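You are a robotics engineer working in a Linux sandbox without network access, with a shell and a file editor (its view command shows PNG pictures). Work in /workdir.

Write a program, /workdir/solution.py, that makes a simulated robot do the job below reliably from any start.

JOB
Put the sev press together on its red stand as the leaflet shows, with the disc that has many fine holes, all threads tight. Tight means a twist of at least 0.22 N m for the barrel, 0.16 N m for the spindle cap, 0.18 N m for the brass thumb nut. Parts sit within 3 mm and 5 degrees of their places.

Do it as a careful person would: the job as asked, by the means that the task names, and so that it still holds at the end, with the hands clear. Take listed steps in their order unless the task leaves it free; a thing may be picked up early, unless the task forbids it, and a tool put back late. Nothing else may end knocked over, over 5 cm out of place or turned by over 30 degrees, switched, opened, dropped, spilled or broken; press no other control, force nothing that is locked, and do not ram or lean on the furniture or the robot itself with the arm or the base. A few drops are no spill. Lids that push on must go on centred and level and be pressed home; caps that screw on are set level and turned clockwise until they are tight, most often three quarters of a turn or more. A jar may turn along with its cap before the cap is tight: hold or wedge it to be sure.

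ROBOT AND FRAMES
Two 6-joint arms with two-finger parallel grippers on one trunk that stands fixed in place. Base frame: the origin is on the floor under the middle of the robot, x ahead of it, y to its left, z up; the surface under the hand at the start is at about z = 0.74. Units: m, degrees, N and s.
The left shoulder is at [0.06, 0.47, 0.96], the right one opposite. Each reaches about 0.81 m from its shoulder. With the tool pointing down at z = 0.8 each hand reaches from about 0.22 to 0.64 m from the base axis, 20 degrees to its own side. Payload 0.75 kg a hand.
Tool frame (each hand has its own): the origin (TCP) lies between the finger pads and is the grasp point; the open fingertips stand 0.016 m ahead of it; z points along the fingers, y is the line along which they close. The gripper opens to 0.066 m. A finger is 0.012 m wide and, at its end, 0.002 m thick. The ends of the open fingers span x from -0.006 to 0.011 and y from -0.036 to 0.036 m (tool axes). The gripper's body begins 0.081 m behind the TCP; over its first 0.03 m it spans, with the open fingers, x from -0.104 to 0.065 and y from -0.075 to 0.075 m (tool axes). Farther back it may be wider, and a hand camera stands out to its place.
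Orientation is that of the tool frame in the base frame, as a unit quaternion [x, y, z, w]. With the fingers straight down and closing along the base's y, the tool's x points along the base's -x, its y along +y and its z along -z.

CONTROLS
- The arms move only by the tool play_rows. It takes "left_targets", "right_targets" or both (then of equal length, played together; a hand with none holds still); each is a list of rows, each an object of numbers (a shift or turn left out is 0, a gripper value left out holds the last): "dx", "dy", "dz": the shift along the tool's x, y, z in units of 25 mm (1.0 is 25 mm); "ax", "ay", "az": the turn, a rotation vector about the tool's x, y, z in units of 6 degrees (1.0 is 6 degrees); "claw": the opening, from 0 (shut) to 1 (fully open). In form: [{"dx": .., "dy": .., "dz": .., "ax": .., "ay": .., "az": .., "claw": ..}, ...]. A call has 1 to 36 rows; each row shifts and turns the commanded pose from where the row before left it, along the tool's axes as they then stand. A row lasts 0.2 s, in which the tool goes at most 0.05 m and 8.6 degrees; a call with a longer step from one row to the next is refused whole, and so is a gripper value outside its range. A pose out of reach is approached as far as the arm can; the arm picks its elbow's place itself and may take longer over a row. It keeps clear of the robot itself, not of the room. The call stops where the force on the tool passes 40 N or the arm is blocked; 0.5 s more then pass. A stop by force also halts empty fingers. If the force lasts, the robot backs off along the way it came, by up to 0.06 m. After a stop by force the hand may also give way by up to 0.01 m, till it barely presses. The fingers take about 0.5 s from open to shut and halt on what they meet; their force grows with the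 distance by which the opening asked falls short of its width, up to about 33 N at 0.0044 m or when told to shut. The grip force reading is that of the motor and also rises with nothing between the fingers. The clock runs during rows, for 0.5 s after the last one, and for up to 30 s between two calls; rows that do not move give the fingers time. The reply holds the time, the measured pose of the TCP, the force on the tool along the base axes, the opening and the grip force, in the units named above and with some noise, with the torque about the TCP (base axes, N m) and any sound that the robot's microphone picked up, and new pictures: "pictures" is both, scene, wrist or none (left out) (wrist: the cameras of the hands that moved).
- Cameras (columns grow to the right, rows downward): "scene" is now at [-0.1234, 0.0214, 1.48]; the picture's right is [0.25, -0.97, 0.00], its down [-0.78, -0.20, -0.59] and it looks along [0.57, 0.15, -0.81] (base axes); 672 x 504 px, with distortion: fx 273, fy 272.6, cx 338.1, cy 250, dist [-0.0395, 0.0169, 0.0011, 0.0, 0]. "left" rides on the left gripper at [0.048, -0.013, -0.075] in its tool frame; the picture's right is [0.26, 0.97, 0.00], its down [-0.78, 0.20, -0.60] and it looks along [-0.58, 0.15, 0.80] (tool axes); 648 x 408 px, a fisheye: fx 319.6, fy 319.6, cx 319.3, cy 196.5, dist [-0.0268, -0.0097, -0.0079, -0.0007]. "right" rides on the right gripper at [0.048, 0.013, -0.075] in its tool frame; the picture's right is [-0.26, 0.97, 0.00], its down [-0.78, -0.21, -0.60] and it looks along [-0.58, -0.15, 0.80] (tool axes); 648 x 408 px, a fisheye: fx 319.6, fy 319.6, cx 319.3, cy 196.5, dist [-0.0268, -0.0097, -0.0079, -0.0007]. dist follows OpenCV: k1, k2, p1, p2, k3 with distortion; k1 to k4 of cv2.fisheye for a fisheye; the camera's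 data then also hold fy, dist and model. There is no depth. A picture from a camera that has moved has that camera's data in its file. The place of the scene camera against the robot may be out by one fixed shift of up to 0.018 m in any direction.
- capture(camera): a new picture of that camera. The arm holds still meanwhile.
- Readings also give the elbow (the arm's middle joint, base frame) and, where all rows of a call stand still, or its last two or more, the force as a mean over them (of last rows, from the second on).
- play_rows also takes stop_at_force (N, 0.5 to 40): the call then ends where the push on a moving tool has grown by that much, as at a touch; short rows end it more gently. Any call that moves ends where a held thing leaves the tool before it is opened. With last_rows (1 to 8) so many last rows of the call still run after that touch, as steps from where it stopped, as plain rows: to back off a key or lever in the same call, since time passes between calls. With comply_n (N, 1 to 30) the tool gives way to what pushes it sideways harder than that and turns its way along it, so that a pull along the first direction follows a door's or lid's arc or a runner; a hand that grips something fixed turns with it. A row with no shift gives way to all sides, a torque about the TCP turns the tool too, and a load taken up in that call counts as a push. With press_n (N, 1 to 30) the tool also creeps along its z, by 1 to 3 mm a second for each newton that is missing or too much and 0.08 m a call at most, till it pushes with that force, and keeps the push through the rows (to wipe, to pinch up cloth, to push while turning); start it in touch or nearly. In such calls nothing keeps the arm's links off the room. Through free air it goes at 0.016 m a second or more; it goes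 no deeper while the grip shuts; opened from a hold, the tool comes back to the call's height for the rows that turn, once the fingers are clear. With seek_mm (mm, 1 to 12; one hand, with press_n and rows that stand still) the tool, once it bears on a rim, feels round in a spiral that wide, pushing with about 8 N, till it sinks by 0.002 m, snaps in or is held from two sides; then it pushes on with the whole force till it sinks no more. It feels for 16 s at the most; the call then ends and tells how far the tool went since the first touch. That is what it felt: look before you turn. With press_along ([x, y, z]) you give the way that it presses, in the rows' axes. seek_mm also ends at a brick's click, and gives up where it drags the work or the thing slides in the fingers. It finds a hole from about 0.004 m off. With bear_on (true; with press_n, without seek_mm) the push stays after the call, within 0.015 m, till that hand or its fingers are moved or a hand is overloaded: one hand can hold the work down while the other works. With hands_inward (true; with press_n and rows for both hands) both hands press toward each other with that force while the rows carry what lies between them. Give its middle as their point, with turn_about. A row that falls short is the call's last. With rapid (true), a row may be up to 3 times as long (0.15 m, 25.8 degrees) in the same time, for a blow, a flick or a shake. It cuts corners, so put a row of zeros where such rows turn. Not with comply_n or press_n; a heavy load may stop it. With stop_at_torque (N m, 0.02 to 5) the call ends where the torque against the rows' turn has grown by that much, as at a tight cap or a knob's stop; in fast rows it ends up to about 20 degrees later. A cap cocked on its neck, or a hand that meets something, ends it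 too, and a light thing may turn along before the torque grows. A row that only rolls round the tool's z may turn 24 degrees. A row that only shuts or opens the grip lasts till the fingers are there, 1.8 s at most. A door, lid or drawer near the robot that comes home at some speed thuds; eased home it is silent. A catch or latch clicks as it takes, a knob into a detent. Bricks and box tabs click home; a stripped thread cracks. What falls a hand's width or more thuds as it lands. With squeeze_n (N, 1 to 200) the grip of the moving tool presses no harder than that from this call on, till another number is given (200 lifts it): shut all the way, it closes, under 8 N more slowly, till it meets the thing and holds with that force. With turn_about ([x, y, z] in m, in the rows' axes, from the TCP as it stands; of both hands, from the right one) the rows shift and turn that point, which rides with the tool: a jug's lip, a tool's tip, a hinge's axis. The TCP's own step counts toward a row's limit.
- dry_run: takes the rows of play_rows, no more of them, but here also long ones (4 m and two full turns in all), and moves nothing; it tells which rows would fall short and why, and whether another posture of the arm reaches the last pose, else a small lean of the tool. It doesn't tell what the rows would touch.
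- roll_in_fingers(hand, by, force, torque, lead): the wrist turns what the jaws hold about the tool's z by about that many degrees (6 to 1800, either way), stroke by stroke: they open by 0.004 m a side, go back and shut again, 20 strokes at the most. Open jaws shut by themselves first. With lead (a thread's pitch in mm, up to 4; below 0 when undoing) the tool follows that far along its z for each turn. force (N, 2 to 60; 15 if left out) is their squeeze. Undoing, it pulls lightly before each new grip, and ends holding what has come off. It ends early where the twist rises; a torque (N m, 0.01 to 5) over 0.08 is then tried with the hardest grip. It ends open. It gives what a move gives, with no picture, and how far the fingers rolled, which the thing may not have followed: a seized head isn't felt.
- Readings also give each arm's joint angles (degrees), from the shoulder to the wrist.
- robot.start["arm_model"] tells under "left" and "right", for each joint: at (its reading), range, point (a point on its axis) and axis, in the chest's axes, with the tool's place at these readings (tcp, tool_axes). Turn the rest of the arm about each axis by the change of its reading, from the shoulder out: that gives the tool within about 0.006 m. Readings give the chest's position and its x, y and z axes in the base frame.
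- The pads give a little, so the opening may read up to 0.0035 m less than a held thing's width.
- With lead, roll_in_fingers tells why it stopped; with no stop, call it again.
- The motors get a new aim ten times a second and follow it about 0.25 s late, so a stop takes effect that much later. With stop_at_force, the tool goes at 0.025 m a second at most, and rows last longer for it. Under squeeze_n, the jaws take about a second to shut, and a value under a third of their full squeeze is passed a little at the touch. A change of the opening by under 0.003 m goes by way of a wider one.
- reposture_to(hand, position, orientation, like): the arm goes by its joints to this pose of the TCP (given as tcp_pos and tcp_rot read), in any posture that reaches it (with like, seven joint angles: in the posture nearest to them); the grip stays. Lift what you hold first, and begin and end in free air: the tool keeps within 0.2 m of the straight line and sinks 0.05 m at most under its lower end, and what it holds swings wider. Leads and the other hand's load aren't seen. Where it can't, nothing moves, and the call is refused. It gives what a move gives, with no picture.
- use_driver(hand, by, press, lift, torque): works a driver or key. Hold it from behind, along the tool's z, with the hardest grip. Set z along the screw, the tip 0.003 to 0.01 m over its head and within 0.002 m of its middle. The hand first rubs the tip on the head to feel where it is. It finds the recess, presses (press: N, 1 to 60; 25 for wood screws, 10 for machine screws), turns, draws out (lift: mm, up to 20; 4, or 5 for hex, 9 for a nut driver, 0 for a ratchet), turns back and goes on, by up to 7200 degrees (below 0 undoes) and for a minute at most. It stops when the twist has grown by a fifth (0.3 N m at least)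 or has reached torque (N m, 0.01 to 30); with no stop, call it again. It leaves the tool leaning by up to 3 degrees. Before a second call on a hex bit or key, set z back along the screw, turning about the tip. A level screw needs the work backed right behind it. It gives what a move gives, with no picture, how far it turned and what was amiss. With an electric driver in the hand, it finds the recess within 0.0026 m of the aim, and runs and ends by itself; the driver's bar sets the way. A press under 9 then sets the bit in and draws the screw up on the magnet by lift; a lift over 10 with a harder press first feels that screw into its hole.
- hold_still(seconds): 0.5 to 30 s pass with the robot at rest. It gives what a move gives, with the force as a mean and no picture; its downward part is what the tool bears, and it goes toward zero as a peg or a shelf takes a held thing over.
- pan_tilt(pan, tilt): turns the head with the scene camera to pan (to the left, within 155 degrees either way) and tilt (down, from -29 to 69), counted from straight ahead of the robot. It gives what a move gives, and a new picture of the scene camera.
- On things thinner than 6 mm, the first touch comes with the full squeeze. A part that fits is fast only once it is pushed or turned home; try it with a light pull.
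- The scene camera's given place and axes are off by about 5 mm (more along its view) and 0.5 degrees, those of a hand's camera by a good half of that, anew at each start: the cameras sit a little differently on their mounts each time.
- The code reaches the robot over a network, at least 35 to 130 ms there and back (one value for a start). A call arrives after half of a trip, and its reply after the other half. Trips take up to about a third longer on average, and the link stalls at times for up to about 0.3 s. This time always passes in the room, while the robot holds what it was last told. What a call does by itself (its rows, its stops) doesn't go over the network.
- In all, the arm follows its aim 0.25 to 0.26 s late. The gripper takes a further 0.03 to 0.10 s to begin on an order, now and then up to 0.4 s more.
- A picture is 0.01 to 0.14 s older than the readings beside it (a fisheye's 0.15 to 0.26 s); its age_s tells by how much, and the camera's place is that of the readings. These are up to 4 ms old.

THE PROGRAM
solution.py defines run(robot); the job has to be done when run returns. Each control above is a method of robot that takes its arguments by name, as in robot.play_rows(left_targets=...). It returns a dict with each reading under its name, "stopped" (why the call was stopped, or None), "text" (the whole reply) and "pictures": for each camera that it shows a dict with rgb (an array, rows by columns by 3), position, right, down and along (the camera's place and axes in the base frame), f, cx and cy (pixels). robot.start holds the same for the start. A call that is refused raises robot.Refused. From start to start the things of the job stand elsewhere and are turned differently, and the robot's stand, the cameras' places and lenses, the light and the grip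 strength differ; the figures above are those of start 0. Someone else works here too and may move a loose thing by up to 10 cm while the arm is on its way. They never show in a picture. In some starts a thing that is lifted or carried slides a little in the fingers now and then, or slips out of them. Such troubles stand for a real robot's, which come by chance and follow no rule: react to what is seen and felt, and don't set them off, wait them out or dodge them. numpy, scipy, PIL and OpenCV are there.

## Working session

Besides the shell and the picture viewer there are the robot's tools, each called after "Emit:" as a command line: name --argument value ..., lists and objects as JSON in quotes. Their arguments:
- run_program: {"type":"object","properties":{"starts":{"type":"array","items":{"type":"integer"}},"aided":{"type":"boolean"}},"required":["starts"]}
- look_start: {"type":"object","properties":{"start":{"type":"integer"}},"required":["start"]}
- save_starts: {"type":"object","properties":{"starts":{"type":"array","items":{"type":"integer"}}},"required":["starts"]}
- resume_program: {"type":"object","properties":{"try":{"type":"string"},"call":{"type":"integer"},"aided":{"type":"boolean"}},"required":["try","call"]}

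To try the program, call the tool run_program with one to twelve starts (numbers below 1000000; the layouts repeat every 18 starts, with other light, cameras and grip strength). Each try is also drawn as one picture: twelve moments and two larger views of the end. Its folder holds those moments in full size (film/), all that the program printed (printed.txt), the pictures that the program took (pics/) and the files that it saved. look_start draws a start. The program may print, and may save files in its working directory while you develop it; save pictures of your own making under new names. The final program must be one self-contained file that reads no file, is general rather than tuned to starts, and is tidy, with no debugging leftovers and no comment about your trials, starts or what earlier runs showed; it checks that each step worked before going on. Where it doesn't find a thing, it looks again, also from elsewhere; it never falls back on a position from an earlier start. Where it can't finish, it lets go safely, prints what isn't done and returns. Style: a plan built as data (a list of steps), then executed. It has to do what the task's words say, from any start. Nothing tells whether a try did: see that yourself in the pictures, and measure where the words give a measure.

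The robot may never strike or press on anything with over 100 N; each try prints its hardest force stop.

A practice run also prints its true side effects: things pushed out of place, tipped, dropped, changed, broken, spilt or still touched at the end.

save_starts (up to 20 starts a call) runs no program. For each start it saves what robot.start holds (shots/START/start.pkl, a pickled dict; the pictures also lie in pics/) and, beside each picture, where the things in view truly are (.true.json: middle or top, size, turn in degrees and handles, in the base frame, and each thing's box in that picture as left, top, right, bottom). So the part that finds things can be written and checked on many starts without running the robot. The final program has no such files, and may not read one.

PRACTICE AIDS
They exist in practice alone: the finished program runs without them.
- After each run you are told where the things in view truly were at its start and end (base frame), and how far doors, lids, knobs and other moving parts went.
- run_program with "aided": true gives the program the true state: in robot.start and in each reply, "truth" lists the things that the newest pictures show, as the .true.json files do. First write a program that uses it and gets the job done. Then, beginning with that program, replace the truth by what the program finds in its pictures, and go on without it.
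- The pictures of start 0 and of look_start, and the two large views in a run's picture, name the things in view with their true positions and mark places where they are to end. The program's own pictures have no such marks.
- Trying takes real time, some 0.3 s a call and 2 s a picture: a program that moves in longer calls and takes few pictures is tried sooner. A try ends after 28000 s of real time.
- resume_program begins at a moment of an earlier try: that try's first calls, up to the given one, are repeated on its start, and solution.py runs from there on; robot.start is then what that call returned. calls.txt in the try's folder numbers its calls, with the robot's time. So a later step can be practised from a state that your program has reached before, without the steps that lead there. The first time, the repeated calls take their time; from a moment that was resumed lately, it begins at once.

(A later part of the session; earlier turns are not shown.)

```bash
cd /workdir && cat src/3_arm.py src/4_cell.py
```

```text
# ---------------------------------------------------------------- arms

class Trouble(Exception):
    """A step did not work out."""


JOINTS = [0, 1, 3, 4, 5, 6]
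OPEN = 0.066


class Chain:
    """Kinematics of one arm."""

    def __init__(self, model, chest):
        self.home = np.radians(model["at"])[JOINTS]
        self.low, self.high = (np.radians(model["range"])[JOINTS] + (5 * DEG, -5 * DEG)).T
        self.low[2], self.low[4] = 24 * DEG, 24 * DEG  # keeps off the stretched elbow and the straight wrist
        self.points = moved(chest, np.array(model["point"])[JOINTS])
        axes = np.array(model["axis"])[JOINTS] @ chest[:3, :3].T
        self.axes = axes / norm(axes, axis=1)[:, None]
        self.tool = chest @ frame(Rotation.from_matrix(np.transpose(model["tool_axes"])).as_matrix(), model["tcp"])
        self.shoulder = self.points[1]
        self.length = norm(self.points[2] - self.points[1]) + norm(self.points[4] - self.points[2])
        self.wrist = moved(inv(self.tool), self.points[4])

    def links(self, joints):
        """The tool's pose, and the axis of each joint with a point on it."""
        pose, axes, points = np.eye(4), [], []
        for axis, point, change in zip(self.axes, self.points, joints - self.home):
            axes.append(pose[:3, :3] @ axis)
            points.append(moved(pose, point))
            rotation = cv2.Rodrigues(axis * change)[0]
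            pose = pose @ frame(rotation, point - rotation @ point)
        return pose @ self.tool, np.array(axes), np.array(points)

    def pose(self, joints):
        return self.links(joints)[0]

    def joints(self, goal, joints):
        """The joint angles near the given ones that bring the tool to the goal, or closest to it."""
        for _ in range(25):
            pose, axes, points = self.links(joints)
            error = between(pose, goal)
            if np.abs(error).max() < 1e-6:
                break
            slopes = np.c_[np.cross(axes, pose[:3, 3] - points), axes]
            step = np.linalg.solve(slopes @ slopes.T + 1e-6 * np.eye(6), slopes @ error)
            joints = joints + step * min(1, 0.5 / np.abs(step).max())
            joints[2] = max(joints[2], 14 * DEG)
        return joints

    def posture(self, goal):
        """The elbow-up joint angles for the goal; None if it is out of reach."""
        way = moved(goal, self.wrist) - self.shoulder
        if norm(way) > self.length * np.cos(self.low[2] / 2):
            return None
        roll = wrapped(heading(goal[:3, 1]) - 90 - heading(way))
        joints = self.joints(goal, np.radians([-heading(way), 20, 80, 0, 80, roll]))
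        joints[5] = wrapped(joints[5], 2 * np.pi)
        inside = np.all((self.low < joints) & (joints < self.high))
        return joints if inside and norm(between(self.pose(joints), goal)) < 1e-4 else None


class Arm:
    """One arm with its gripper and camera. Its poses are true ones, not those that the motors read."""

    def __init__(self, robot, readings, side):
        self.robot, self.readings, self.side = robot, readings, side
        self.sign = 1 if side == "left" else -1
        chest = frame(np.transpose(readings["chest axes"]), readings["chest position"])
        self.chain = Chain(readings["arm_model"][side], chest)
        self.mount = self.read_mount = inv(self.read_pose()) @ View(readings["pictures"][side]).place
        self.pictures = 1
        self.offsets = np.zeros(6)
        self.lead = np.zeros(6)
        self.load, self.hold, self.width = None, None, 0

    def reading(self, name):
        return self.readings[f"{self.side}_{name}"]

    def read_pose(self):
        return frame(Rotation.from_quat(self.reading("tcp_rot")).as_matrix(), self.reading("tcp_pos"))

    def joints(self):
        return self.chain.joints(self.read_pose(), np.radians(self.reading("joint angles"))[JOINTS]) + self.offsets

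    def pose(self):
        return self.chain.pose(self.joints())

    def fingers(self):
        return fingers(round(self.reading("width") / MM, 1))

    def look(self):
        view = View(self.robot.capture(camera=self.side)["pictures"][self.side])
        self.pictures += 1
        change = between(self.read_mount, inv(self.read_pose()) @ view.read_place)
        self.read_mount = nudged(self.read_mount, change / self.pictures)
        view.arm, view.joints = self, self.joints()
        view.riders = [(self.fingers(), inv(self.mount))]
        if self.load:
            view.riders.append((SHAPES[self.load], inv(self.mount) @ self.hold))
        return self.placed(view)

    def placed(self, view):
        """Gives the view its true place, as far as the arm is calibrated."""
        view.joints = self.chain.joints(view.read_place @ inv(self.read_mount), view.joints)
        view.place = self.chain.pose(view.joints + self.offsets) @ self.mount
        return view

    def find_mount(self):
        """Tells from the outline of the fingers how the camera sits on the hand."""
        view = self.look()
        view.place, view.riders = np.eye(4), []
        leeway = np.r_[[3 * MM] * 3, [0.15 * DEG] * 3]
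        self.mount = inv(fit([view], self.fingers(), inv(self.mount), leeway, (30, 20, 10, 6, 3, 2)))

    def play(self, rows, **options):
        """Plays the rows; tells why they were stopped, if they were."""
        for first in range(0, len(rows), 36):
            self.readings.update(self.robot.play_rows(**{f"{self.side}_targets": rows[first:first + 36]}, **options))
            if self.readings["stopped"]:
                break
        return self.readings["stopped"]

    def friction(self, joints):
        """By how much each motor's aim must lead its joint to move it backward and forward."""
        stretch = norm((self.chain.links(joints)[2][4] - self.chain.shoulder)[:2])
        back = np.array([0.15, np.interp(stretch, (0.25, 0.58), (0.7, 2.2)), 0.45, 0.2, 0.25, 0.2])
        return -back * DEG, np.array([0.15, 0.5, 0.45, 0.2, 0.25, 0.2]) * DEG

    def follow(self, path, rest=0, **options):
        """Goes through a list of joint angles, with the aim leading by the friction of each joint."""
        start = last = self.joints()
        aims, way = [start + self.lead], np.zeros(6)
        for joints in path:
            back, forward = self.friction(joints)
            way = np.where(np.abs(joints - last) > 0.02 * DEG, np.sign(joints - last), way)
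            wanted = np.where(way > 0, forward, np.where(way < 0, back, np.clip(self.lead, back / 3, forward / 3)))
            aims.append(joints + wanted)
            last = joints
        poses = [self.chain.pose(aim - self.offsets) for aim in aims]
        rows = [row for a, b in zip(poses, poses[1:]) for row in rows_between(a, b)]
        stopped = self.play(rows + [{"dx": 0.0}] * rest, **options)
        short = last - self.joints()
        # Half of a small shortfall is put down to friction, so that the next aim makes up for it.
        self.lead = np.zeros(6) if stopped else wanted + np.clip(short / 2, -0.3 * DEG, 0.3 * DEG)
        return stopped

    def creep(self, goal, **options):
        """One small move, made with no more joints than it needs: each that moves adds its scatter."""
        joints = self.joints()
        pose, axes, points = self.chain.links(joints)
        scale = slack(0.3, 0.8, 0.4, 0.4)
        slopes, error = (np.c_[np.cross(axes, pose[:3, 3] - points), axes] / scale).T, between(pose, goal) / scale
        options_by_cost = []
        for used in product((0, 1), repeat=6):
            step = np.linalg.lstsq(slopes * used, error, rcond=1e-9)[0] * used
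            scatter = np.where(step * self.lead > 0, 0.05, 0.1) * DEG * used
            options_by_cost.append((norm(slopes @ step - error) ** 2 + norm(slopes * scatter) ** 2, step))
        return self.follow([joints + min(options_by_cost, key=lambda pair: pair[0])[1]], **options)

    def trace(self, poses, **options):
        path = [self.joints()]
        for pose in poses:
            path.append(self.chain.joints(pose, path[-1]))
        return self.follow(path[1:], **options)

    def slide(self, goal, pace=0.015, **options):
        """Goes straight to the goal, by the pace in each row."""
        start = self.pose()
        step = between(start, goal)
        count = int(max(norm(step[:3]) / pace, norm(step[3:]) / (6 * DEG))) + 1
        return self.trace([nudged(start, step * (k + 1) / count) for k in range(count)], **options)

    def swing(self, start, goal):
        """Joint angles on the way from one posture to another, eased at both ends."""
        count = int(np.max(np.abs(goal - start) / np.radians([3, 3, 4, 5, 5, 6]))) + 2
        return [start + (goal - start) * (1 - np.cos(np.pi * k / count)) / 2 for k in range(1, count + 1)]

    def settle(self, goal, tolerance, tries=8):
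        """Corrects until the fingertips are within the tolerance sideways and twice that in height."""
        for _ in range(tries):
            error = between(self.pose(), goal)
            if norm(error[:3] * (1, 1, 0.5)) < tolerance and norm(error[3:]) < 1.0 * DEG:
                return True
            self.creep(goal)
        return False

    def push(self):
        """The upward force on the hand, reckoned about the shoulder to leave out the elbow's friction."""
        _, axes, points = self.chain.links(self.joints())
        lever = np.cross(axes[1], points[4] - points[1])
        return lever @ self.reading("contact_force") / lever[2]

    def grip(self, opening, **options):
        self.play([{"claw": float(np.clip(opening / OPEN, 0, 1))}, {"dx": 0.0}], **options)


def rows_between(a, b):
    """Rows for play_rows that take the aim from pose a to pose b."""
    step = between(np.eye(4), inv(a) @ b)
    if norm(step[:3]) > 0.048 or norm(step[3:]) > 8.4 * DEG:
        middle = nudged(a, between(a, b) / 2)
        return rows_between(a, middle) + rows_between(middle, b)
    values = np.r_[step[:3] / 0.025, step[3:] / (6 * DEG)]
    return [dict(zip(("dx", "dy", "dz", "ax", "ay", "az"), values.tolist()))]


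# ---------------------------------------------------------------- the work place

def skeleton(shape, gap):
    """Points on the edges of a shape."""
    return np.vstack([solid.edges(X + Y, gap)[0][::1 + len(solid.corners) // 30] for solid in shape]
                     + [solid.corners for solid in shape if len(solid.corners) <= 12])


PALM_POINTS = MM * np.array([*product(np.linspace(-104, 65, 7), np.linspace(-75, 75, 7), (-81, -125)),
                             *product((35, 55, 75), (-30, -15, 0, 15, 30), (-65, -100))])


@lru_cache(maxsize=None)
def hand_points(opening_mm):
    return np.vstack([skeleton(fingers(opening_mm)[::3], 8 * MM), PALM_POINTS])


def vantage(arm, point, bearing, slant, distance, roll):
    """The pose from which the hand's camera sees the point just past the fingertips.

    The bearing counts from the way that leads from the shoulder to the point.
    """
    tool = turn(Z, heading(point - arm.chain.shoulder) + bearing) @ turn(Y, -slant)
    sight = -tool[:3, 2]
    tool = tool @ turn(Z, roll) @ turn(Y, 19) @ DOWN
    return frame(tool[:3, :3], point - sight * distance - moved(tool, arm.mount[:3, 3]))


class Cell:
    """What is known of the table, and how the arms get about over it."""

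    def __init__(self, robot):
        self.robot = robot
        self.readings = dict(robot.start)
        self.arms = self.left, self.right = [Arm(robot, self.readings, side) for side in ("left", "right")]
        self.places = {}
        self.mounted = []
        self.swerves = cycle((0, 12, -12))

    # ---- getting about

    def clearance(self, points, without=()):
        """The distance from the points to the table or the nearest thing on it."""
        least = points[:, 2].min() - TABLE
        for name, pose in self.places.items():
            if name not in without:
                local = moved(inv(pose), points)
                low, high = extent(name)
                local = local[np.maximum(low - local, local - high).max(1) < least]
                if len(local):
                    least = min(least, *(solid.distance(local).min() for solid in SHAPES[name]))
        return least

    def room(self, arm, joints, opening=None, without=()):
        """The clearance of the forearm and the hand: as it is with its load, or empty at a given opening."""
        pose, _, points = arm.chain.links(joints)
        forearm = np.linspace(points[2], points[4], 8)
        limbs = [moved(pose, hand_points(round((opening or arm.reading("width")) / MM))), forearm, forearm - 0.04 * Z]
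        if arm.load and not opening:
            limbs.append(moved(pose @ arm.hold, part_points(arm.load)))
        return self.clearance(np.vstack(limbs), without)

    def travel(self, arm, goal, **options):
        """Brings the hand to the goal, no higher over the things than is needed to clear them."""
        start, end = arm.joints(), arm.chain.posture(goal)
        if end is None:
            raise Trouble(f"a pose is out of the {arm.side} arm's reach")
        raise_arm = np.radians([0, -5, 0, 0, 5, 0])

        @lru_cache(maxsize=None)
        def upright_room(last, notches):
            return self.room(arm, (end if last else start) + notches * raise_arm)

        def way(notches):
            corners = [start, start + notches[0] * raise_arm, end + notches[1] * raise_arm, end]
            corners[1:3] = [np.minimum(corner, arm.chain.high) for corner in corners[1:3]]
            return [arm.swing(a, b) if norm(a - b) > DEG / 10 else [b] for a, b in zip(corners, corners[1:])]

        for notches in sorted(product((0, 1, 2, 3, 4, 6, 8), repeat=2), key=sum):
            rises = [upright_room(last, k) - min(upright_room(last, 0), 15 * MM)
                     for last in (0, 1) for k in range(notches[last] + 1)]
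            if min(rises) > -5 * MM and all(self.room(arm, joints) > 20 * MM for joints in way(notches)[1]):
                stopped = arm.follow(sum(way(notches), []), **options)
                if stopped:
                    raise Trouble(f"the {arm.side} arm was stopped on its way: {stopped}")
                return
        raise Trouble(f"the {arm.side} arm has no clear way")

    def park(self, arm):
        rest = shift(0.33, 0.56 * arm.sign, 1.0) @ DOWN
        if norm(between(arm.pose(), rest)[:3]) > 0.04:
            self.travel(arm, rest)

    def other(self, arm):
        return self.right if arm is self.left else self.left

    def view_from(self, arm, point, bearing, slant, nearest, roll):
        """A picture of the point from as near as the arm gets in this direction, or None."""
        self.park(self.other(arm))
        for distance in np.arange(nearest, 0.5, 0.025):
            pose = vantage(arm, point, bearing, slant, distance, roll)
            joints = arm.chain.posture(pose)
            if joints is not None and joints[2] > 40 * DEG and self.room(arm, joints) > 50 * MM:
                self.travel(arm, pose, rest=2)
                return arm.look()
        return None

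    # ---- finding the furnishings and calibrating

    def overview(self, pan):
        return View(self.robot.pan_tilt(pan=pan, tilt=52)["pictures"]["scene"])

    def find_furnishings(self):
        """Finds the stand, the trays and the leaflet with the head's camera."""
        sought = {"stand": (range(0, 180, 15), 0.55), "leaflet": (range(-130, -49, 5), 0.5),
                  "green tray": (range(-180, 0, 6), 0.5), "grey tray": (range(-180, 0, 6), 0.5)}
        for arm in self.arms:
            self.park(arm)
        for pan in (8, 30, -15):
            view = self.overview(pan)
            for name, (yaws, enough) in list(sought.items()):
                spots = [shift(x, y, TABLE) for x in (0.36, 0.54, 0.72) for y in np.arange(-0.3, 0.61, 0.18)]
                if name == "grey tray" and "green tray" in self.places:
                    spots = [spot for spot in spots if norm(between(spot, self.places["green tray"])[:2]) > 0.2]
                poses = [spot @ turn(Z, yaw) for spot in spots for yaw in yaws]
                found = search([view], SHAPES[name], poses, 0.1, 10 * MM, slack(10, 3, 0.5, 10))
                if found.share > enough:
                    self.places[name] = found.pose
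                    del sought[name]
            if not sought:
                break
        if "stand" in sought:
            raise Trouble("the red stand is not to be seen")

    def calibrate(self):
        """Finds the errors of the joint readings from pictures of the stand taken all round it; False if they disagree."""
        rough, seen = self.places["stand"], []
        for arm in (self.left, self.right):
            self.park(self.other(arm))
            arm.grip(OPEN)
            arm.find_mount()
            for count, angles in enumerate(CALIBRATION_VIEWS[arm.side]):
                stand = self.places["stand"]
                view = self.view_from(arm, moved(stand, 0.035 * Z), *angles)
                if view:
                    poses = [shift(z=z) @ stand @ turn(Z, yaw) for yaw in (-8, 0, 8) for z in (-0.015, 0, 0.015)]
                    found = search([view], SHAPES["stand"], poses, 0.1, 5 * MM, slack(20, 20, 6, 10))
                    if found.share > 0.5:
                        seen += matches([view], SHAPES["stand"], found.pose, 2)
                        self.adjust(seen, (1000, 1000, 2))
            if sum(view.arm is arm for view, _ in seen) < 3:
                raise Trouble(f"the {arm.side} camera does not see the stand")
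        views = [view for view, _ in seen]
        ends = [self.places["stand"] @ turn(Z, yaw) for yaw in (0, 180)]
        stop, rest = SHAPES["stand"][3:4], SHAPES["stand"][:3] + SHAPES["stand"][4:]
        self.places["stand"] = max(ends, key=lambda pose: sighting(views, stop, pose, [(rest, pose)]).share)
        for reach in (3, 2):
            self.adjust(matches(views, SHAPES["stand"], self.places["stand"], reach), (1,))
        for name in self.places.keys() - {"stand"}:
            self.places[name] = shift(*between(rough, self.places["stand"])[:2]) @ self.places[name]
        return sum(sighting([view], SHAPES["stand"], self.places["stand"]).share < 0.35 for view in views) < 2

    def adjust(self, seen, tolerances):
        """Fits the joint offsets of both arms and the stand's pose to the edges seen."""
        stand = shift(*self.places["stand"][:2, 3], TABLE) @ turn(Z, heading(self.places["stand"][:3, 0]))
        leeway = np.r_[np.radians([0.7, 0.7, 0.7, 4, 4, 4] * 2), slack(30, 0.5, 0.05, 10)]

        def errors(x):
            offsets = {self.left: x[:6], self.right: x[6:12]}
            for view, _ in seen:
                view.place = view.arm.chain.pose(view.joints + offsets[view.arm]) @ view.arm.mount
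            return np.concatenate([view.errors(edges, nudged(stand, x[12:])) for view, edges in seen])

        for view, _ in seen:
            view.arm.placed(view)
        unknowns = np.r_[self.left.offsets, self.right.offsets, np.zeros(6)]
        weights = 0.2 * np.concatenate([edges.weights * edges.strengths for _, edges in seen])
        for tolerance in tolerances:
            unknowns = solve(errors, weights, unknowns, leeway, tolerance)
        self.left.offsets, self.right.offsets = unknowns[:6], unknowns[6:12]
        self.places["stand"] = nudged(stand, unknowns[12:])
        for view, _ in seen:
            view.arm.placed(view)


# bearing, slant, least distance, roll
CALIBRATION_VIEWS = {
    "left": [(0, 20, 0.28, 0), (45, 38, 0.24, -30), (20, 25, 0.22, 55), (90, 15, 0.22, 30),
             (0, 45, 0.24, 0), (-45, 38, 0.24, 30), (-20, 25, 0.22, -55), (-90, 15, 0.22, -30), (0, 0, 0.22, 0)],
    "right": [(0, 45, 0.26, 0), (-25, 48, 0.24, 10), (-15, 42, 0.24, -50), (0, 55, 0.24, 0),
              (20, 48, 0.24, -10), (10, 42, 0.24, 50), (0, 35, 0.22, 0)],
}


@lru_cache(maxsize=None)
def part_points(name):
    return skeleton(SHAPES[name], 10 * MM)


@lru_cache(maxsize=None)
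def corners(name):
    return np.vstack([solid.corners for solid in SHAPES[name]])


@lru_cache(maxsize=None)
def extent(name):
    return corners(name).min(0), corners(name).max(0)
```

```bash
cd /workdir && cat src/5_finding.py src/6_handling.py
```

```text
# ---------------------------------------------------------------- finding the parts

LEVEL, LOOSE = slack(5, 1.5, 0.1, 15), slack(5, 8, 8, 15)
WIDE = (18, 12, 8, 5, 3, 2)
SURE, LIKELY = 0.5, 0.36
MANY = 16
POST = 14 * MM
SURVEY = {"right": [(0.35, -0.03), (0.55, -0.08), (0.45, -0.17), (0.55, -0.3), (0.42, -0.35), (0.33, -0.2)],
          "left": [(0.42, 0.52), (0.35, 0.32), (0.5, 0.32), (0.5, 0.08), (0.33, 0.08)]}
TILES = [np.array([x, y, TABLE]) for x in (0.28, 0.4, 0.52, 0.63) for y in np.arange(-0.36, 0.65, 0.12)]


def middle(name, pose):
    return moved(pose, np.mean(extent(name), axis=0))


def rests(name, leans):
    """The poses in which the part can lie at these leans, with its middle over the origin."""
    for tip in leans:
        pose = turn(X, tip)
        pose = shift(*-middle(name, pose)[:2], -moved(pose, corners(name))[:, 2].min()) @ pose
        period = PARTS[name].alike or (360 if tip % 180 else 1)
        yield from (turn(Z, yaw) @ pose for yaw in range(0, period, 9 if period == 180 else 20))
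    if name in DISCS:
        yield shift(z=POST)


def best_views(views, points, least=0.05):
    rated = sorted(((view.sight(points), view) for view in views), key=lambda pair: -pair[0])
    return [view for sight, view in rated[:3] if sight > least]


def credit(found):
    """The evidence for a sighting, with the benefit of the doubt for an upright part."""
    return found.evidence + 5 * (lean(found.pose) < 20)


def holes(views, pose):
    """How many small dark spots the disc shows in the view that shows most."""
    counts = [0]
    points = grid(0.024, MM / 2)
    for view in best_views(views, moved(pose, part_points("disc"))):
        face = sample(view.rgb, view.project(moved(pose, points + 2 * MM * Z))).sum(1).reshape(97, 97)
        dips = 1 - face / cv2.morphologyEx(face + 1, cv2.MORPH_CLOSE, np.ones((11, 11)))
        dips *= norm(points, axis=1).reshape(97, 97) < 0.02
        counts.append(cv2.connectedComponents((dips > max(0.04, 0.4 * dips.max())).astype(np.uint8))[0] - 1)
    return max(counts)


class Finder(Cell):
    """Keeps track of where the parts and the press are."""

    def floors(self, points):
        """The height of the table, tray or press under each point."""
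        fixed = [(SHAPES[name], pose) for name, pose in self.places.items() if name not in PARTS or name in self.mounted]
        points = points * (1, 1, 0) + TABLE * Z
        return np.maximum(TABLE, TABLE + 8 - cast(fixed, points.mean(0) + 8 * Z, points)[0])

    def around(self, name, pose):
        """The shapes that may hide some of the named thing."""
        reach = 0.12 + norm(extent(name)[1][:2])
        return [(SHAPES[other], place) for other, place in self.places.items()
                if other != name and "tray" not in other and norm(between(pose, place)[:2]) < reach]

    def appraise(self, name, views, pose):
        """Fits the thing in each view by itself, since their places don't agree to the millimetre."""
        shape, others = SHAPES[name], self.around(name, pose)
        found = [sighting([view], shape, fit([view], shape, pose, LEVEL, others=others), others)
                 for view in best_views(views, moved(pose, part_points(name)))]
        best = max(found, key=lambda one: one.evidence, default=Sighting(pose))
        return Sighting(best.pose, sum(one.due for one in found), sum(one.seen for one in found))

    def seek(self, name, views, tiles, leans, radius=0.06):
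        """The best sighting of the part round the given spots, where no other loose part is known to be."""
        rated, step = [], 5 * MM if radius > 0.03 else 2.5 * MM
        for tile in tiles:
            shifts = grid(radius, step)
            for other in self.places.keys() & PARTS.keys() - {name, *self.mounted}:
                away = norm((tile + shifts - self.places[other][:3, 3])[:, :2], axis=1)
                shifts = shifts[away > extent(other)[1][1] + extent(name)[1][1] - 8 * MM]
            useful = best_views(views, tile + shifts) if len(shifts) else []
            if useful:
                shifts[:, 2] = self.floors(tile + shifts) - TABLE
                poses = [shift(*tile[:2], TABLE) @ rest for rest in rests(name, leans)]
                rated += peaks(useful, SHAPES[name], poses, shifts, step)
        poses = [pose for tip in leans for pose in likeliest([p for p in rated if abs(lean(p[1]) - tip) < 1], 5)]
        found = sorted((self.appraise(name, views, pose) for pose in poses), key=credit, reverse=True)
        best = found[0] if found else Sighting(np.eye(4))
        for pose in [one.pose for one in found[:2] if best.share < 0.85]:
            useful = best_views(views, moved(pose, part_points(name)))
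            if len(useful) > 1:
                askew = self.appraise(name, views, fit(useful, SHAPES[name], pose, LOOSE, WIDE, self.around(name, pose)))
                if askew.share > found[0].share + 0.07:
                    best = max(best, askew, key=credit)
        return best

    def survey(self):
        """Seeks the parts that are missing all over the table, from new sides till all are found."""
        for bearing in (0, 35, -35):
            if PARTS.keys() <= self.places.keys():
                return
            views = []
            for arm in (self.right, self.left):
                views += [self.view_from(arm, np.r_[spot, TABLE], bearing, 25, 0.3, 0) for spot in SURVEY[arm.side]]
            views = [view for view in views if view]
            self.review(views)
            for name in PARTS:
                if name not in self.places:
                    found = self.seek(name, views, TILES, (0,))
                    if found.share < SURE:
                        found = max(found, self.seek(name, views, TILES, PARTS[name].falls), key=lambda one: one.share)
                    if found.share > (LIKELY if bearing else SURE - 0.05):
                        self.places[name] = found.pose
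            loose = [name for name in DISCS if name in self.places and name not in self.mounted]
            self.places.update(zip(loose, sorted(map(self.places.get, loose), key=lambda pose: -holes(views, pose))))

    def close_views(self, point, slant=30, distance=0.17, arm=None):
        """Two pictures of the point from different sides, which change from one time to the next."""
        arm = arm or min(self.arms, key=lambda one: norm(point - one.chain.shoulder) - 0.04 * one.sign)
        views, swerve = [], next(self.swerves)
        for bearing, lower in ((-38, 0), (38, 0), (-25, 12), (25, 12), (0, 0), (0, 20)):
            view = self.view_from(arm, point, bearing + swerve, slant + lower, distance, 0)
            views += [view] if view else []
            if len(views) == 2:
                break
        return views

    def locate(self, name):
        """Makes sure from close by where and how the part lies; seeks farther if it has gone."""
        leans = (0, *PARTS[name].falls)
        for _ in range(4):
            self.survey()
            if name not in self.places:
                break
            spot = middle(name, self.places[name])
            views = self.close_views(spot, distance=0.15 + norm(extent(name)[1] - extent(name)[0]) / 2)
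            self.review(views, [name])
            found = self.seek(name, views, [spot], leans, 0.03)
            if found.share > SURE + 0.05 and (name != "disc" or holes(views, found.pose) > MANY):
                self.places[name] = found.pose
                return
            found = self.seek(name, views, spot + grid(0.12, 0.12), leans)
            if found.share > LIKELY and norm(middle(name, found.pose) - spot) > 5 * MM:
                self.places[name] = found.pose
            else:
                del self.places[name]
        raise Trouble(f"the {name} is not to be found")

    def confirm(self, name, view):
        """Corrects the part's place by a last look from where the hand is about to take it."""
        pose = self.places[name]
        found = search([view], SHAPES[name], [pose], 12 * MM, 1.5 * MM, LEVEL, others=self.around(name, pose))
        if found.share < LIKELY:
            raise Trouble(f"the {name} is no longer where it was")
        self.places[name] = found.pose

    def review(self, views, without=()):
        """Follows the things that these views show well, in case they have been moved."""
        for name in self.places.keys() - {"leaflet", *self.mounted, *without}:
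            pose = self.places[name]
            useful = best_views(views, moved(pose, part_points(name)), 0.25)
            found = self.appraise(name, useful, pose)
            if useful and found.share < SURE:
                yaws = [*range(-24, 25, 6), *[90] * ("tray" in name)]
                found = search(useful, SHAPES[name], [nudged(pose, np.r_[0, 0, 0, Z * yaw * DEG]) for yaw in yaws],
                               0.03 if name in DISCS else 0.11, 5 * MM, LEVEL, others=self.around(name, pose))
                found = self.appraise(name, useful, found.pose)
                if found.share > SURE + 0.1 and found.evidence > 15:
                    self.put_down(name, found.pose)
            elif useful and name != "stand":
                self.put_down(name, found.pose)

    def put_down(self, name, seen):
        """Notes that the thing has slid and turned to where it is seen, with all that is mounted on it."""
        pose = self.places[name]
        change = nudged(pose, between(pose, seen) * (1, 1, 0, 0, 0, 1)) @ inv(pose)
        for each in [name, *self.mounted] if name == "stand" else [name]:
            self.places[each] = change @ self.places[each]

    def find_press(self, views, height, radius, others=()):
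        """Corrects the place of the press so that it is truest at this height; False if it isn't seen."""
        centre = self.places["stand"] @ shift(z=height)
        shape = [solid.moved(inv(centre) @ self.places[name]) for name in ["stand", *self.mounted]
                 if name not in ("disc", "piston") for solid in SHAPES[name]]
        poses = [centre @ turn(Z, yaw) for yaw in (range(-24, 25, 8) if radius > 0.02 else [0])]
        found = search(views, shape, poses, radius, radius / 20, slack(5, 2, 0.3, 5), others=others)
        if found.share > SURE:
            self.put_down("stand", found.pose)
        return found.share > SURE

# ---------------------------------------------------------------- picking up and setting down

PINCH = shift(0.0028, 0, 0.0126)
TOUCH = 12.0


@dataclass
class Grip:
    """A way to take a part: its pose in the hand, the hand's tilt about the line of shutting, and the openings."""
    arm: Arm
    name: str
    hold: np.ndarray
    tilt: float
    width: float
    opening: float
    effort: float

    def tool(self, pose):
        return pose @ inv(self.hold)


def stretch(arm, tool):
    """0 while the arm is at ease, 1 at the end of its reach."""
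    share = norm(moved(tool, arm.chain.wrist) - arm.chain.shoulder) / arm.chain.length
    return max(0, (share - 0.86) / (0.978 - 0.86)) ** 2


def spun(pose, degrees):
    """The pose turned about the plumb line through its origin."""
    return nudged(pose, np.r_[0, 0, 0, Z * degrees * DEG])


def pinches(name, pose):
    """The point, the directions of shutting and the width for taking the part as it lies."""
    part, axis = PARTS[name], pose[:3, 2]
    point = moved(pose, np.array(part.pinch) * MM)
    if lean(pose) > 25:
        point[2] = max(point[2], moved(pose, corners(name))[:, 2].min() + 9 * MM)
    if 25 < lean(pose) < 155 and part.thick:
        return middle(name, pose) + (part.width / 2 - 6) * MM * Z, [axis, -axis], part.thick * MM
    if 25 < lean(pose) < 155:
        return point, [np.cross(axis, Z), np.cross(Z, axis)], part.width * MM
    return point, [(pose @ turn(Z, yaw))[:3, 1] for yaw in part.closings or range(0, 360, 15)], part.width * MM


def tallness(name):
    """How far the hand must draw back to be clear of the part."""
    return 0.045 + extent(name)[1][2] - PARTS[name].pinch[2] * MM


class Handler(Finder):
    """Picks parts up and sets them down."""

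    def effort(self, arm, tool, opening, without):
        """How awkward it is to have the hand at this pose and to draw it back from there."""
        postures = [arm.chain.posture(tool @ shift(z=-back)) for back in (0, 0.03)] if stretch(arm, tool) < 1 else [None]
        if any(joints is None or self.room(arm, joints, opening, without) < 0 for joints in postures):
            return np.inf
        cramped = max(0, 1 - self.room(arm, postures[0], opening + 6 * MM, without) / (3 * MM))
        return stretch(arm, tool) + cramped + 0.4 * (postures[0][5] / np.pi) ** 2 + (lean(tool @ DOWN) / 45) ** 2

    def grips(self, arm, name, tilts):
        """The possible grips of the part where it lies, the easiest first."""
        pose, found = self.places[name], []
        point, directions, width = pinches(name, pose)
        for across, tilt in product(directions, tilts):
            level = turn(Z, heading(across) - 90) @ turn(X, 90 - angle(across, Z))
            tool = shift(*point) @ level @ turn(Y, tilt) @ DOWN @ inv(PINCH)
            palm = moved(inv(pose) @ tool, PALM_POINTS)
            if (min(solid.distance(palm).min() for solid in SHAPES[name]) > 10 * MM
                    and stretch(arm, tool @ shift(z=-tallness(name))) < 0.95):
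                for margin in (14, 9, 6):
                    opening = min(OPEN, width + margin * MM)
                    effort = self.effort(arm, tool, opening, [name]) + (14 - margin) / 10
                    if effort < np.inf:
                        found.append(Grip(arm, name, inv(tool) @ pose, tilt, width, opening, effort))
                        break
        return sorted(found, key=lambda grip: grip.effort)

    def pick(self, grip):
        arm, name = grip.arm, grip.name
        self.park(self.other(arm))
        self.travel(arm, grip.tool(self.places[name]) @ shift(z=-tallness(name)), rest=2)
        self.confirm(name, arm.look())
        arm.slide(grip.tool(self.places[name]) @ shift(z=-min(0.035, tallness(name) - 0.03)), rest=2)
        self.confirm(name, arm.look())
        tool = grip.tool(self.places[name])
        arm.grip(grip.opening)
        arm.settle(tool @ shift(z=-norm(between(arm.pose(), tool)[:3])), 1.2 * MM, 3)
        if self.advance(arm, tool, -tool[:3, 2], (16, 9, 4, 1)) > 4:
            raise Trouble(f"the fingers met something before they were round the {name}")
        if arm.push() < TOUCH:
            arm.settle(tool, 0.8 * MM, 3)
        self.shut_on(arm, name, grip.width)
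        arm.slide(shift(z=0.03) @ arm.pose(), rest=2)
        self.check_load(arm)

    def shut_on(self, arm, name, width):
        arm.grip(0)
        if abs(arm.reading("width") + MM - width) > 3.5 * MM:
            arm.grip(width + 12 * MM)
            raise Trouble(f"the fingers missed the {name}")
        arm.load, arm.hold, arm.width = name, inv(arm.pose()) @ self.places.pop(name), arm.reading("width")

    def advance(self, arm, tool, back, distances):
        """Nears the pose from the side that back points to, by way of the distances (mm), till the hand touches.

        Returns the distance that is left.
        """
        def left():
            return between(tool, arm.pose())[:3] @ back / MM

        for distance in distances:
            if distance < left() + 1:
                move = arm.slide if left() - distance > 8 else arm.creep
                if move(shift(*(back * distance * MM)) @ tool) or arm.push() > TOUCH:
                    break
        return left()

    def withdraw(self, arm, distance):
        arm.slide(arm.pose() @ shift(z=-distance))
        arm.grip(OPEN)

    def feel_load(self, arm):
        if arm.load and arm.reading("width") < arm.width - 4 * MM:
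            name, arm.load = arm.load, None
            spot = middle(name, arm.pose() @ arm.hold)
            self.places[name] = shift(*spot[:2], self.floors(spot[None])[0])
            raise Trouble(f"the {name} slipped out of the fingers")

    def check_load(self, arm):
        """Sees whether the part is still in the fingers, and how it sits there."""
        self.feel_load(arm)
        view, shape = arm.look(), SHAPES[arm.load]
        place, view.place = view.place, arm.mount
        starts = [shift(x, 0, z) @ arm.hold for x, z in ((0, 0), (-0.004, 0), (0.004, 0), (0, 0.006))]
        steady = sighting([view], shape, fit([view], shape, arm.hold, slack(2, 0.3, 0.1, 3), WIDE[1:]))
        slid = max((sighting([view], shape, fit([view], shape, start, slack(4, 4, 6, 5), WIDE)) for start in starts),
                   key=lambda found: found.share)
        found = slid if slid.share > steady.share + 0.12 else steady
        arm.hold, view.place, view.riders[-1] = found.pose, place, (shape, inv(arm.mount) @ found.pose)
        if found.share < 0.3:
            raise Trouble(f"the {arm.load} sits askew in the fingers")
        return view

    def release(self, arm, gap=14 * MM):
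        self.places[arm.load], arm.load = arm.pose() @ arm.hold, None
        arm.grip(arm.reading("width") + gap)

    def free_spots(self, name):
        """Level places among the things on the table, those that the left arm reaches best first."""
        feet = np.vstack([moved(pose, corners(other))[:, :2] for other, pose in self.places.items()])
        bounds = ConvexHull(feet).equations
        spots = np.array(list(product(np.arange(0.24, 0.56, 0.015), np.arange(-0.21, 0.6, 0.015), [1])))
        spots = spots[(spots @ bounds.T).max(1) < -10 * MM]
        spots[:, 2] = self.floors(spots)
        return [spot for spot in spots if spot[2] < TABLE + 5 * MM and self.clearance(spot[None] + 0.025 * Z, [name]) > 0.023]

    def fits_at(self, name, goal):
        outline = moved(goal, part_points(name))
        wider = np.vstack([outline + (x, y, 3 * MM) for x, y in product((-0.009, 0.009), repeat=2)])
        return self.clearance(wider, [name]) > 2 * MM

    def layings(self, grip, pose, spots):
        """Poses, with their costs, in which the gripped part could be laid down, as nearly upright as it gets."""
        name, tool = grip.name, grip.tool(pose)
        axis = np.cross(pose[:3, 2], Z) + 1e-9 * X if lean(pose) < 155 else -np.copysign(1, grip.tilt) * tool[:3, 1]
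        for rest in [0] + [rest for rest in (15, 30, 50, 70, 90) if rest < lean(pose) - 35]:
            tipped = frame((turn(axis / norm(axis), lean(pose) - rest) @ pose)[:3, :3], 0)
            tipped = shift(*-middle(name, tipped)[:2], -moved(tipped, corners(name))[:, 2].min()) @ tipped
            tool = grip.tool(tipped)
            if moved(tool, hand_points(round(grip.opening / MM)))[:, 2].min() > 0:
                for spot, yaw in product(spots, range(0, 360, 30)):
                    there = shift(*spot) @ turn(Z, yaw)
                    away = wrapped(heading((there @ tool)[:3, 1]) - 90 - heading(spot - grip.arm.chain.shoulder))
                    cost = 2 * stretch(self.left, shift(*spot + 0.03 * Z) @ DOWN) ** 0.5 + stretch(grip.arm, there @ tool)
                    yield cost + grip.effort + rest / 8 + 0.4 * (away / 180) ** 2, grip, there @ tipped
                return

    def best_laying(self, grips, pose):
        """The grip and the resting pose that leave the part upright and best within the left arm's reach."""
        spots = self.free_spots(grips[0].name) if grips else []
        offers = sorted((offer for grip in grips for offer in self.layings(grip, pose, spots)), key=lambda offer: offer[0])
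        for _, grip, goal in offers:
            if (stretch(grip.arm, shift(z=0.04) @ grip.tool(goal)) < 0.9 and self.fits_at(grip.name, goal)
                    and self.effort(grip.arm, grip.tool(goal), grip.opening + 4 * MM, [grip.name]) < np.inf):
                return grip, goal
        raise Trouble("a part lies where no hand can move it from")

    def lay_down(self, arm, goal):
        name = arm.load
        self.travel(arm, shift(z=0.03) @ goal @ inv(arm.hold), rest=2)
        with suppress(Trouble):
            self.check_load(arm)
        if arm.load:
            self.advance(arm, goal @ inv(arm.hold), Z, (12, 5, 2, 0, -1.5))
            self.release(arm)
            self.places[name] = goal
        self.withdraw(arm, tallness(name))

    def move_nearer(self, name):
        """Stands the part up, if it has fallen, and lays it where the left hand can take it well."""
        easiest = {}
        for arm in self.arms:
            for grip in self.grips(arm, name, (-46, *range(-40, 41, 10), 46)):
                easiest.setdefault((arm, grip.tilt, round(grip.hold[0, 2]), round(grip.hold[1, 2])), grip)
        grip, goal = self.best_laying(list(easiest.values()), self.places[name])
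        self.pick(grip)
        self.lay_down(grip.arm, goal)

    def fetch(self, name, effort_at_press):
        """Gets the part into the left hand, in a grip that also suits its place in the press."""
        for bearable in (1.6, 3, 9, 9):
            self.locate(name)
            offers, later = [], {}
            for grip in self.grips(self.left, name, range(-40, 41, 10)) if lean(self.places[name]) < 20 else []:
                kind = grip.tilt, name == "pan" and grip.hold[0, 1] > 0
                if kind not in later:
                    later[kind] = effort_at_press(grip.hold)
                offers.append((grip.effort + later[kind], grip))
            total, grip = min(offers, key=lambda offer: offer[0], default=(np.inf, None))
            if total < np.inf and grip.effort < bearable:
                self.pick(grip)
                return
            self.move_nearer(name)
        raise Trouble(f"the left hand can't take the {name} so that it goes into the press")

    def let_go(self, arm):
        """After a trouble: lays down what the hand holds, and clears the hand."""
        with suppress(Trouble):
            self.feel_load(arm)
        if arm.load:
            grip = Grip(arm, arm.load, arm.hold, 0, arm.width, min(OPEN, arm.width + 12 * MM), 0)
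            self.lay_down(arm, self.best_laying([grip], arm.pose() @ arm.hold)[1])
        elif self.room(arm, arm.joints()) < 0.03:
            self.withdraw(arm, 0.05)
        else:
            arm.grip(OPEN)
```

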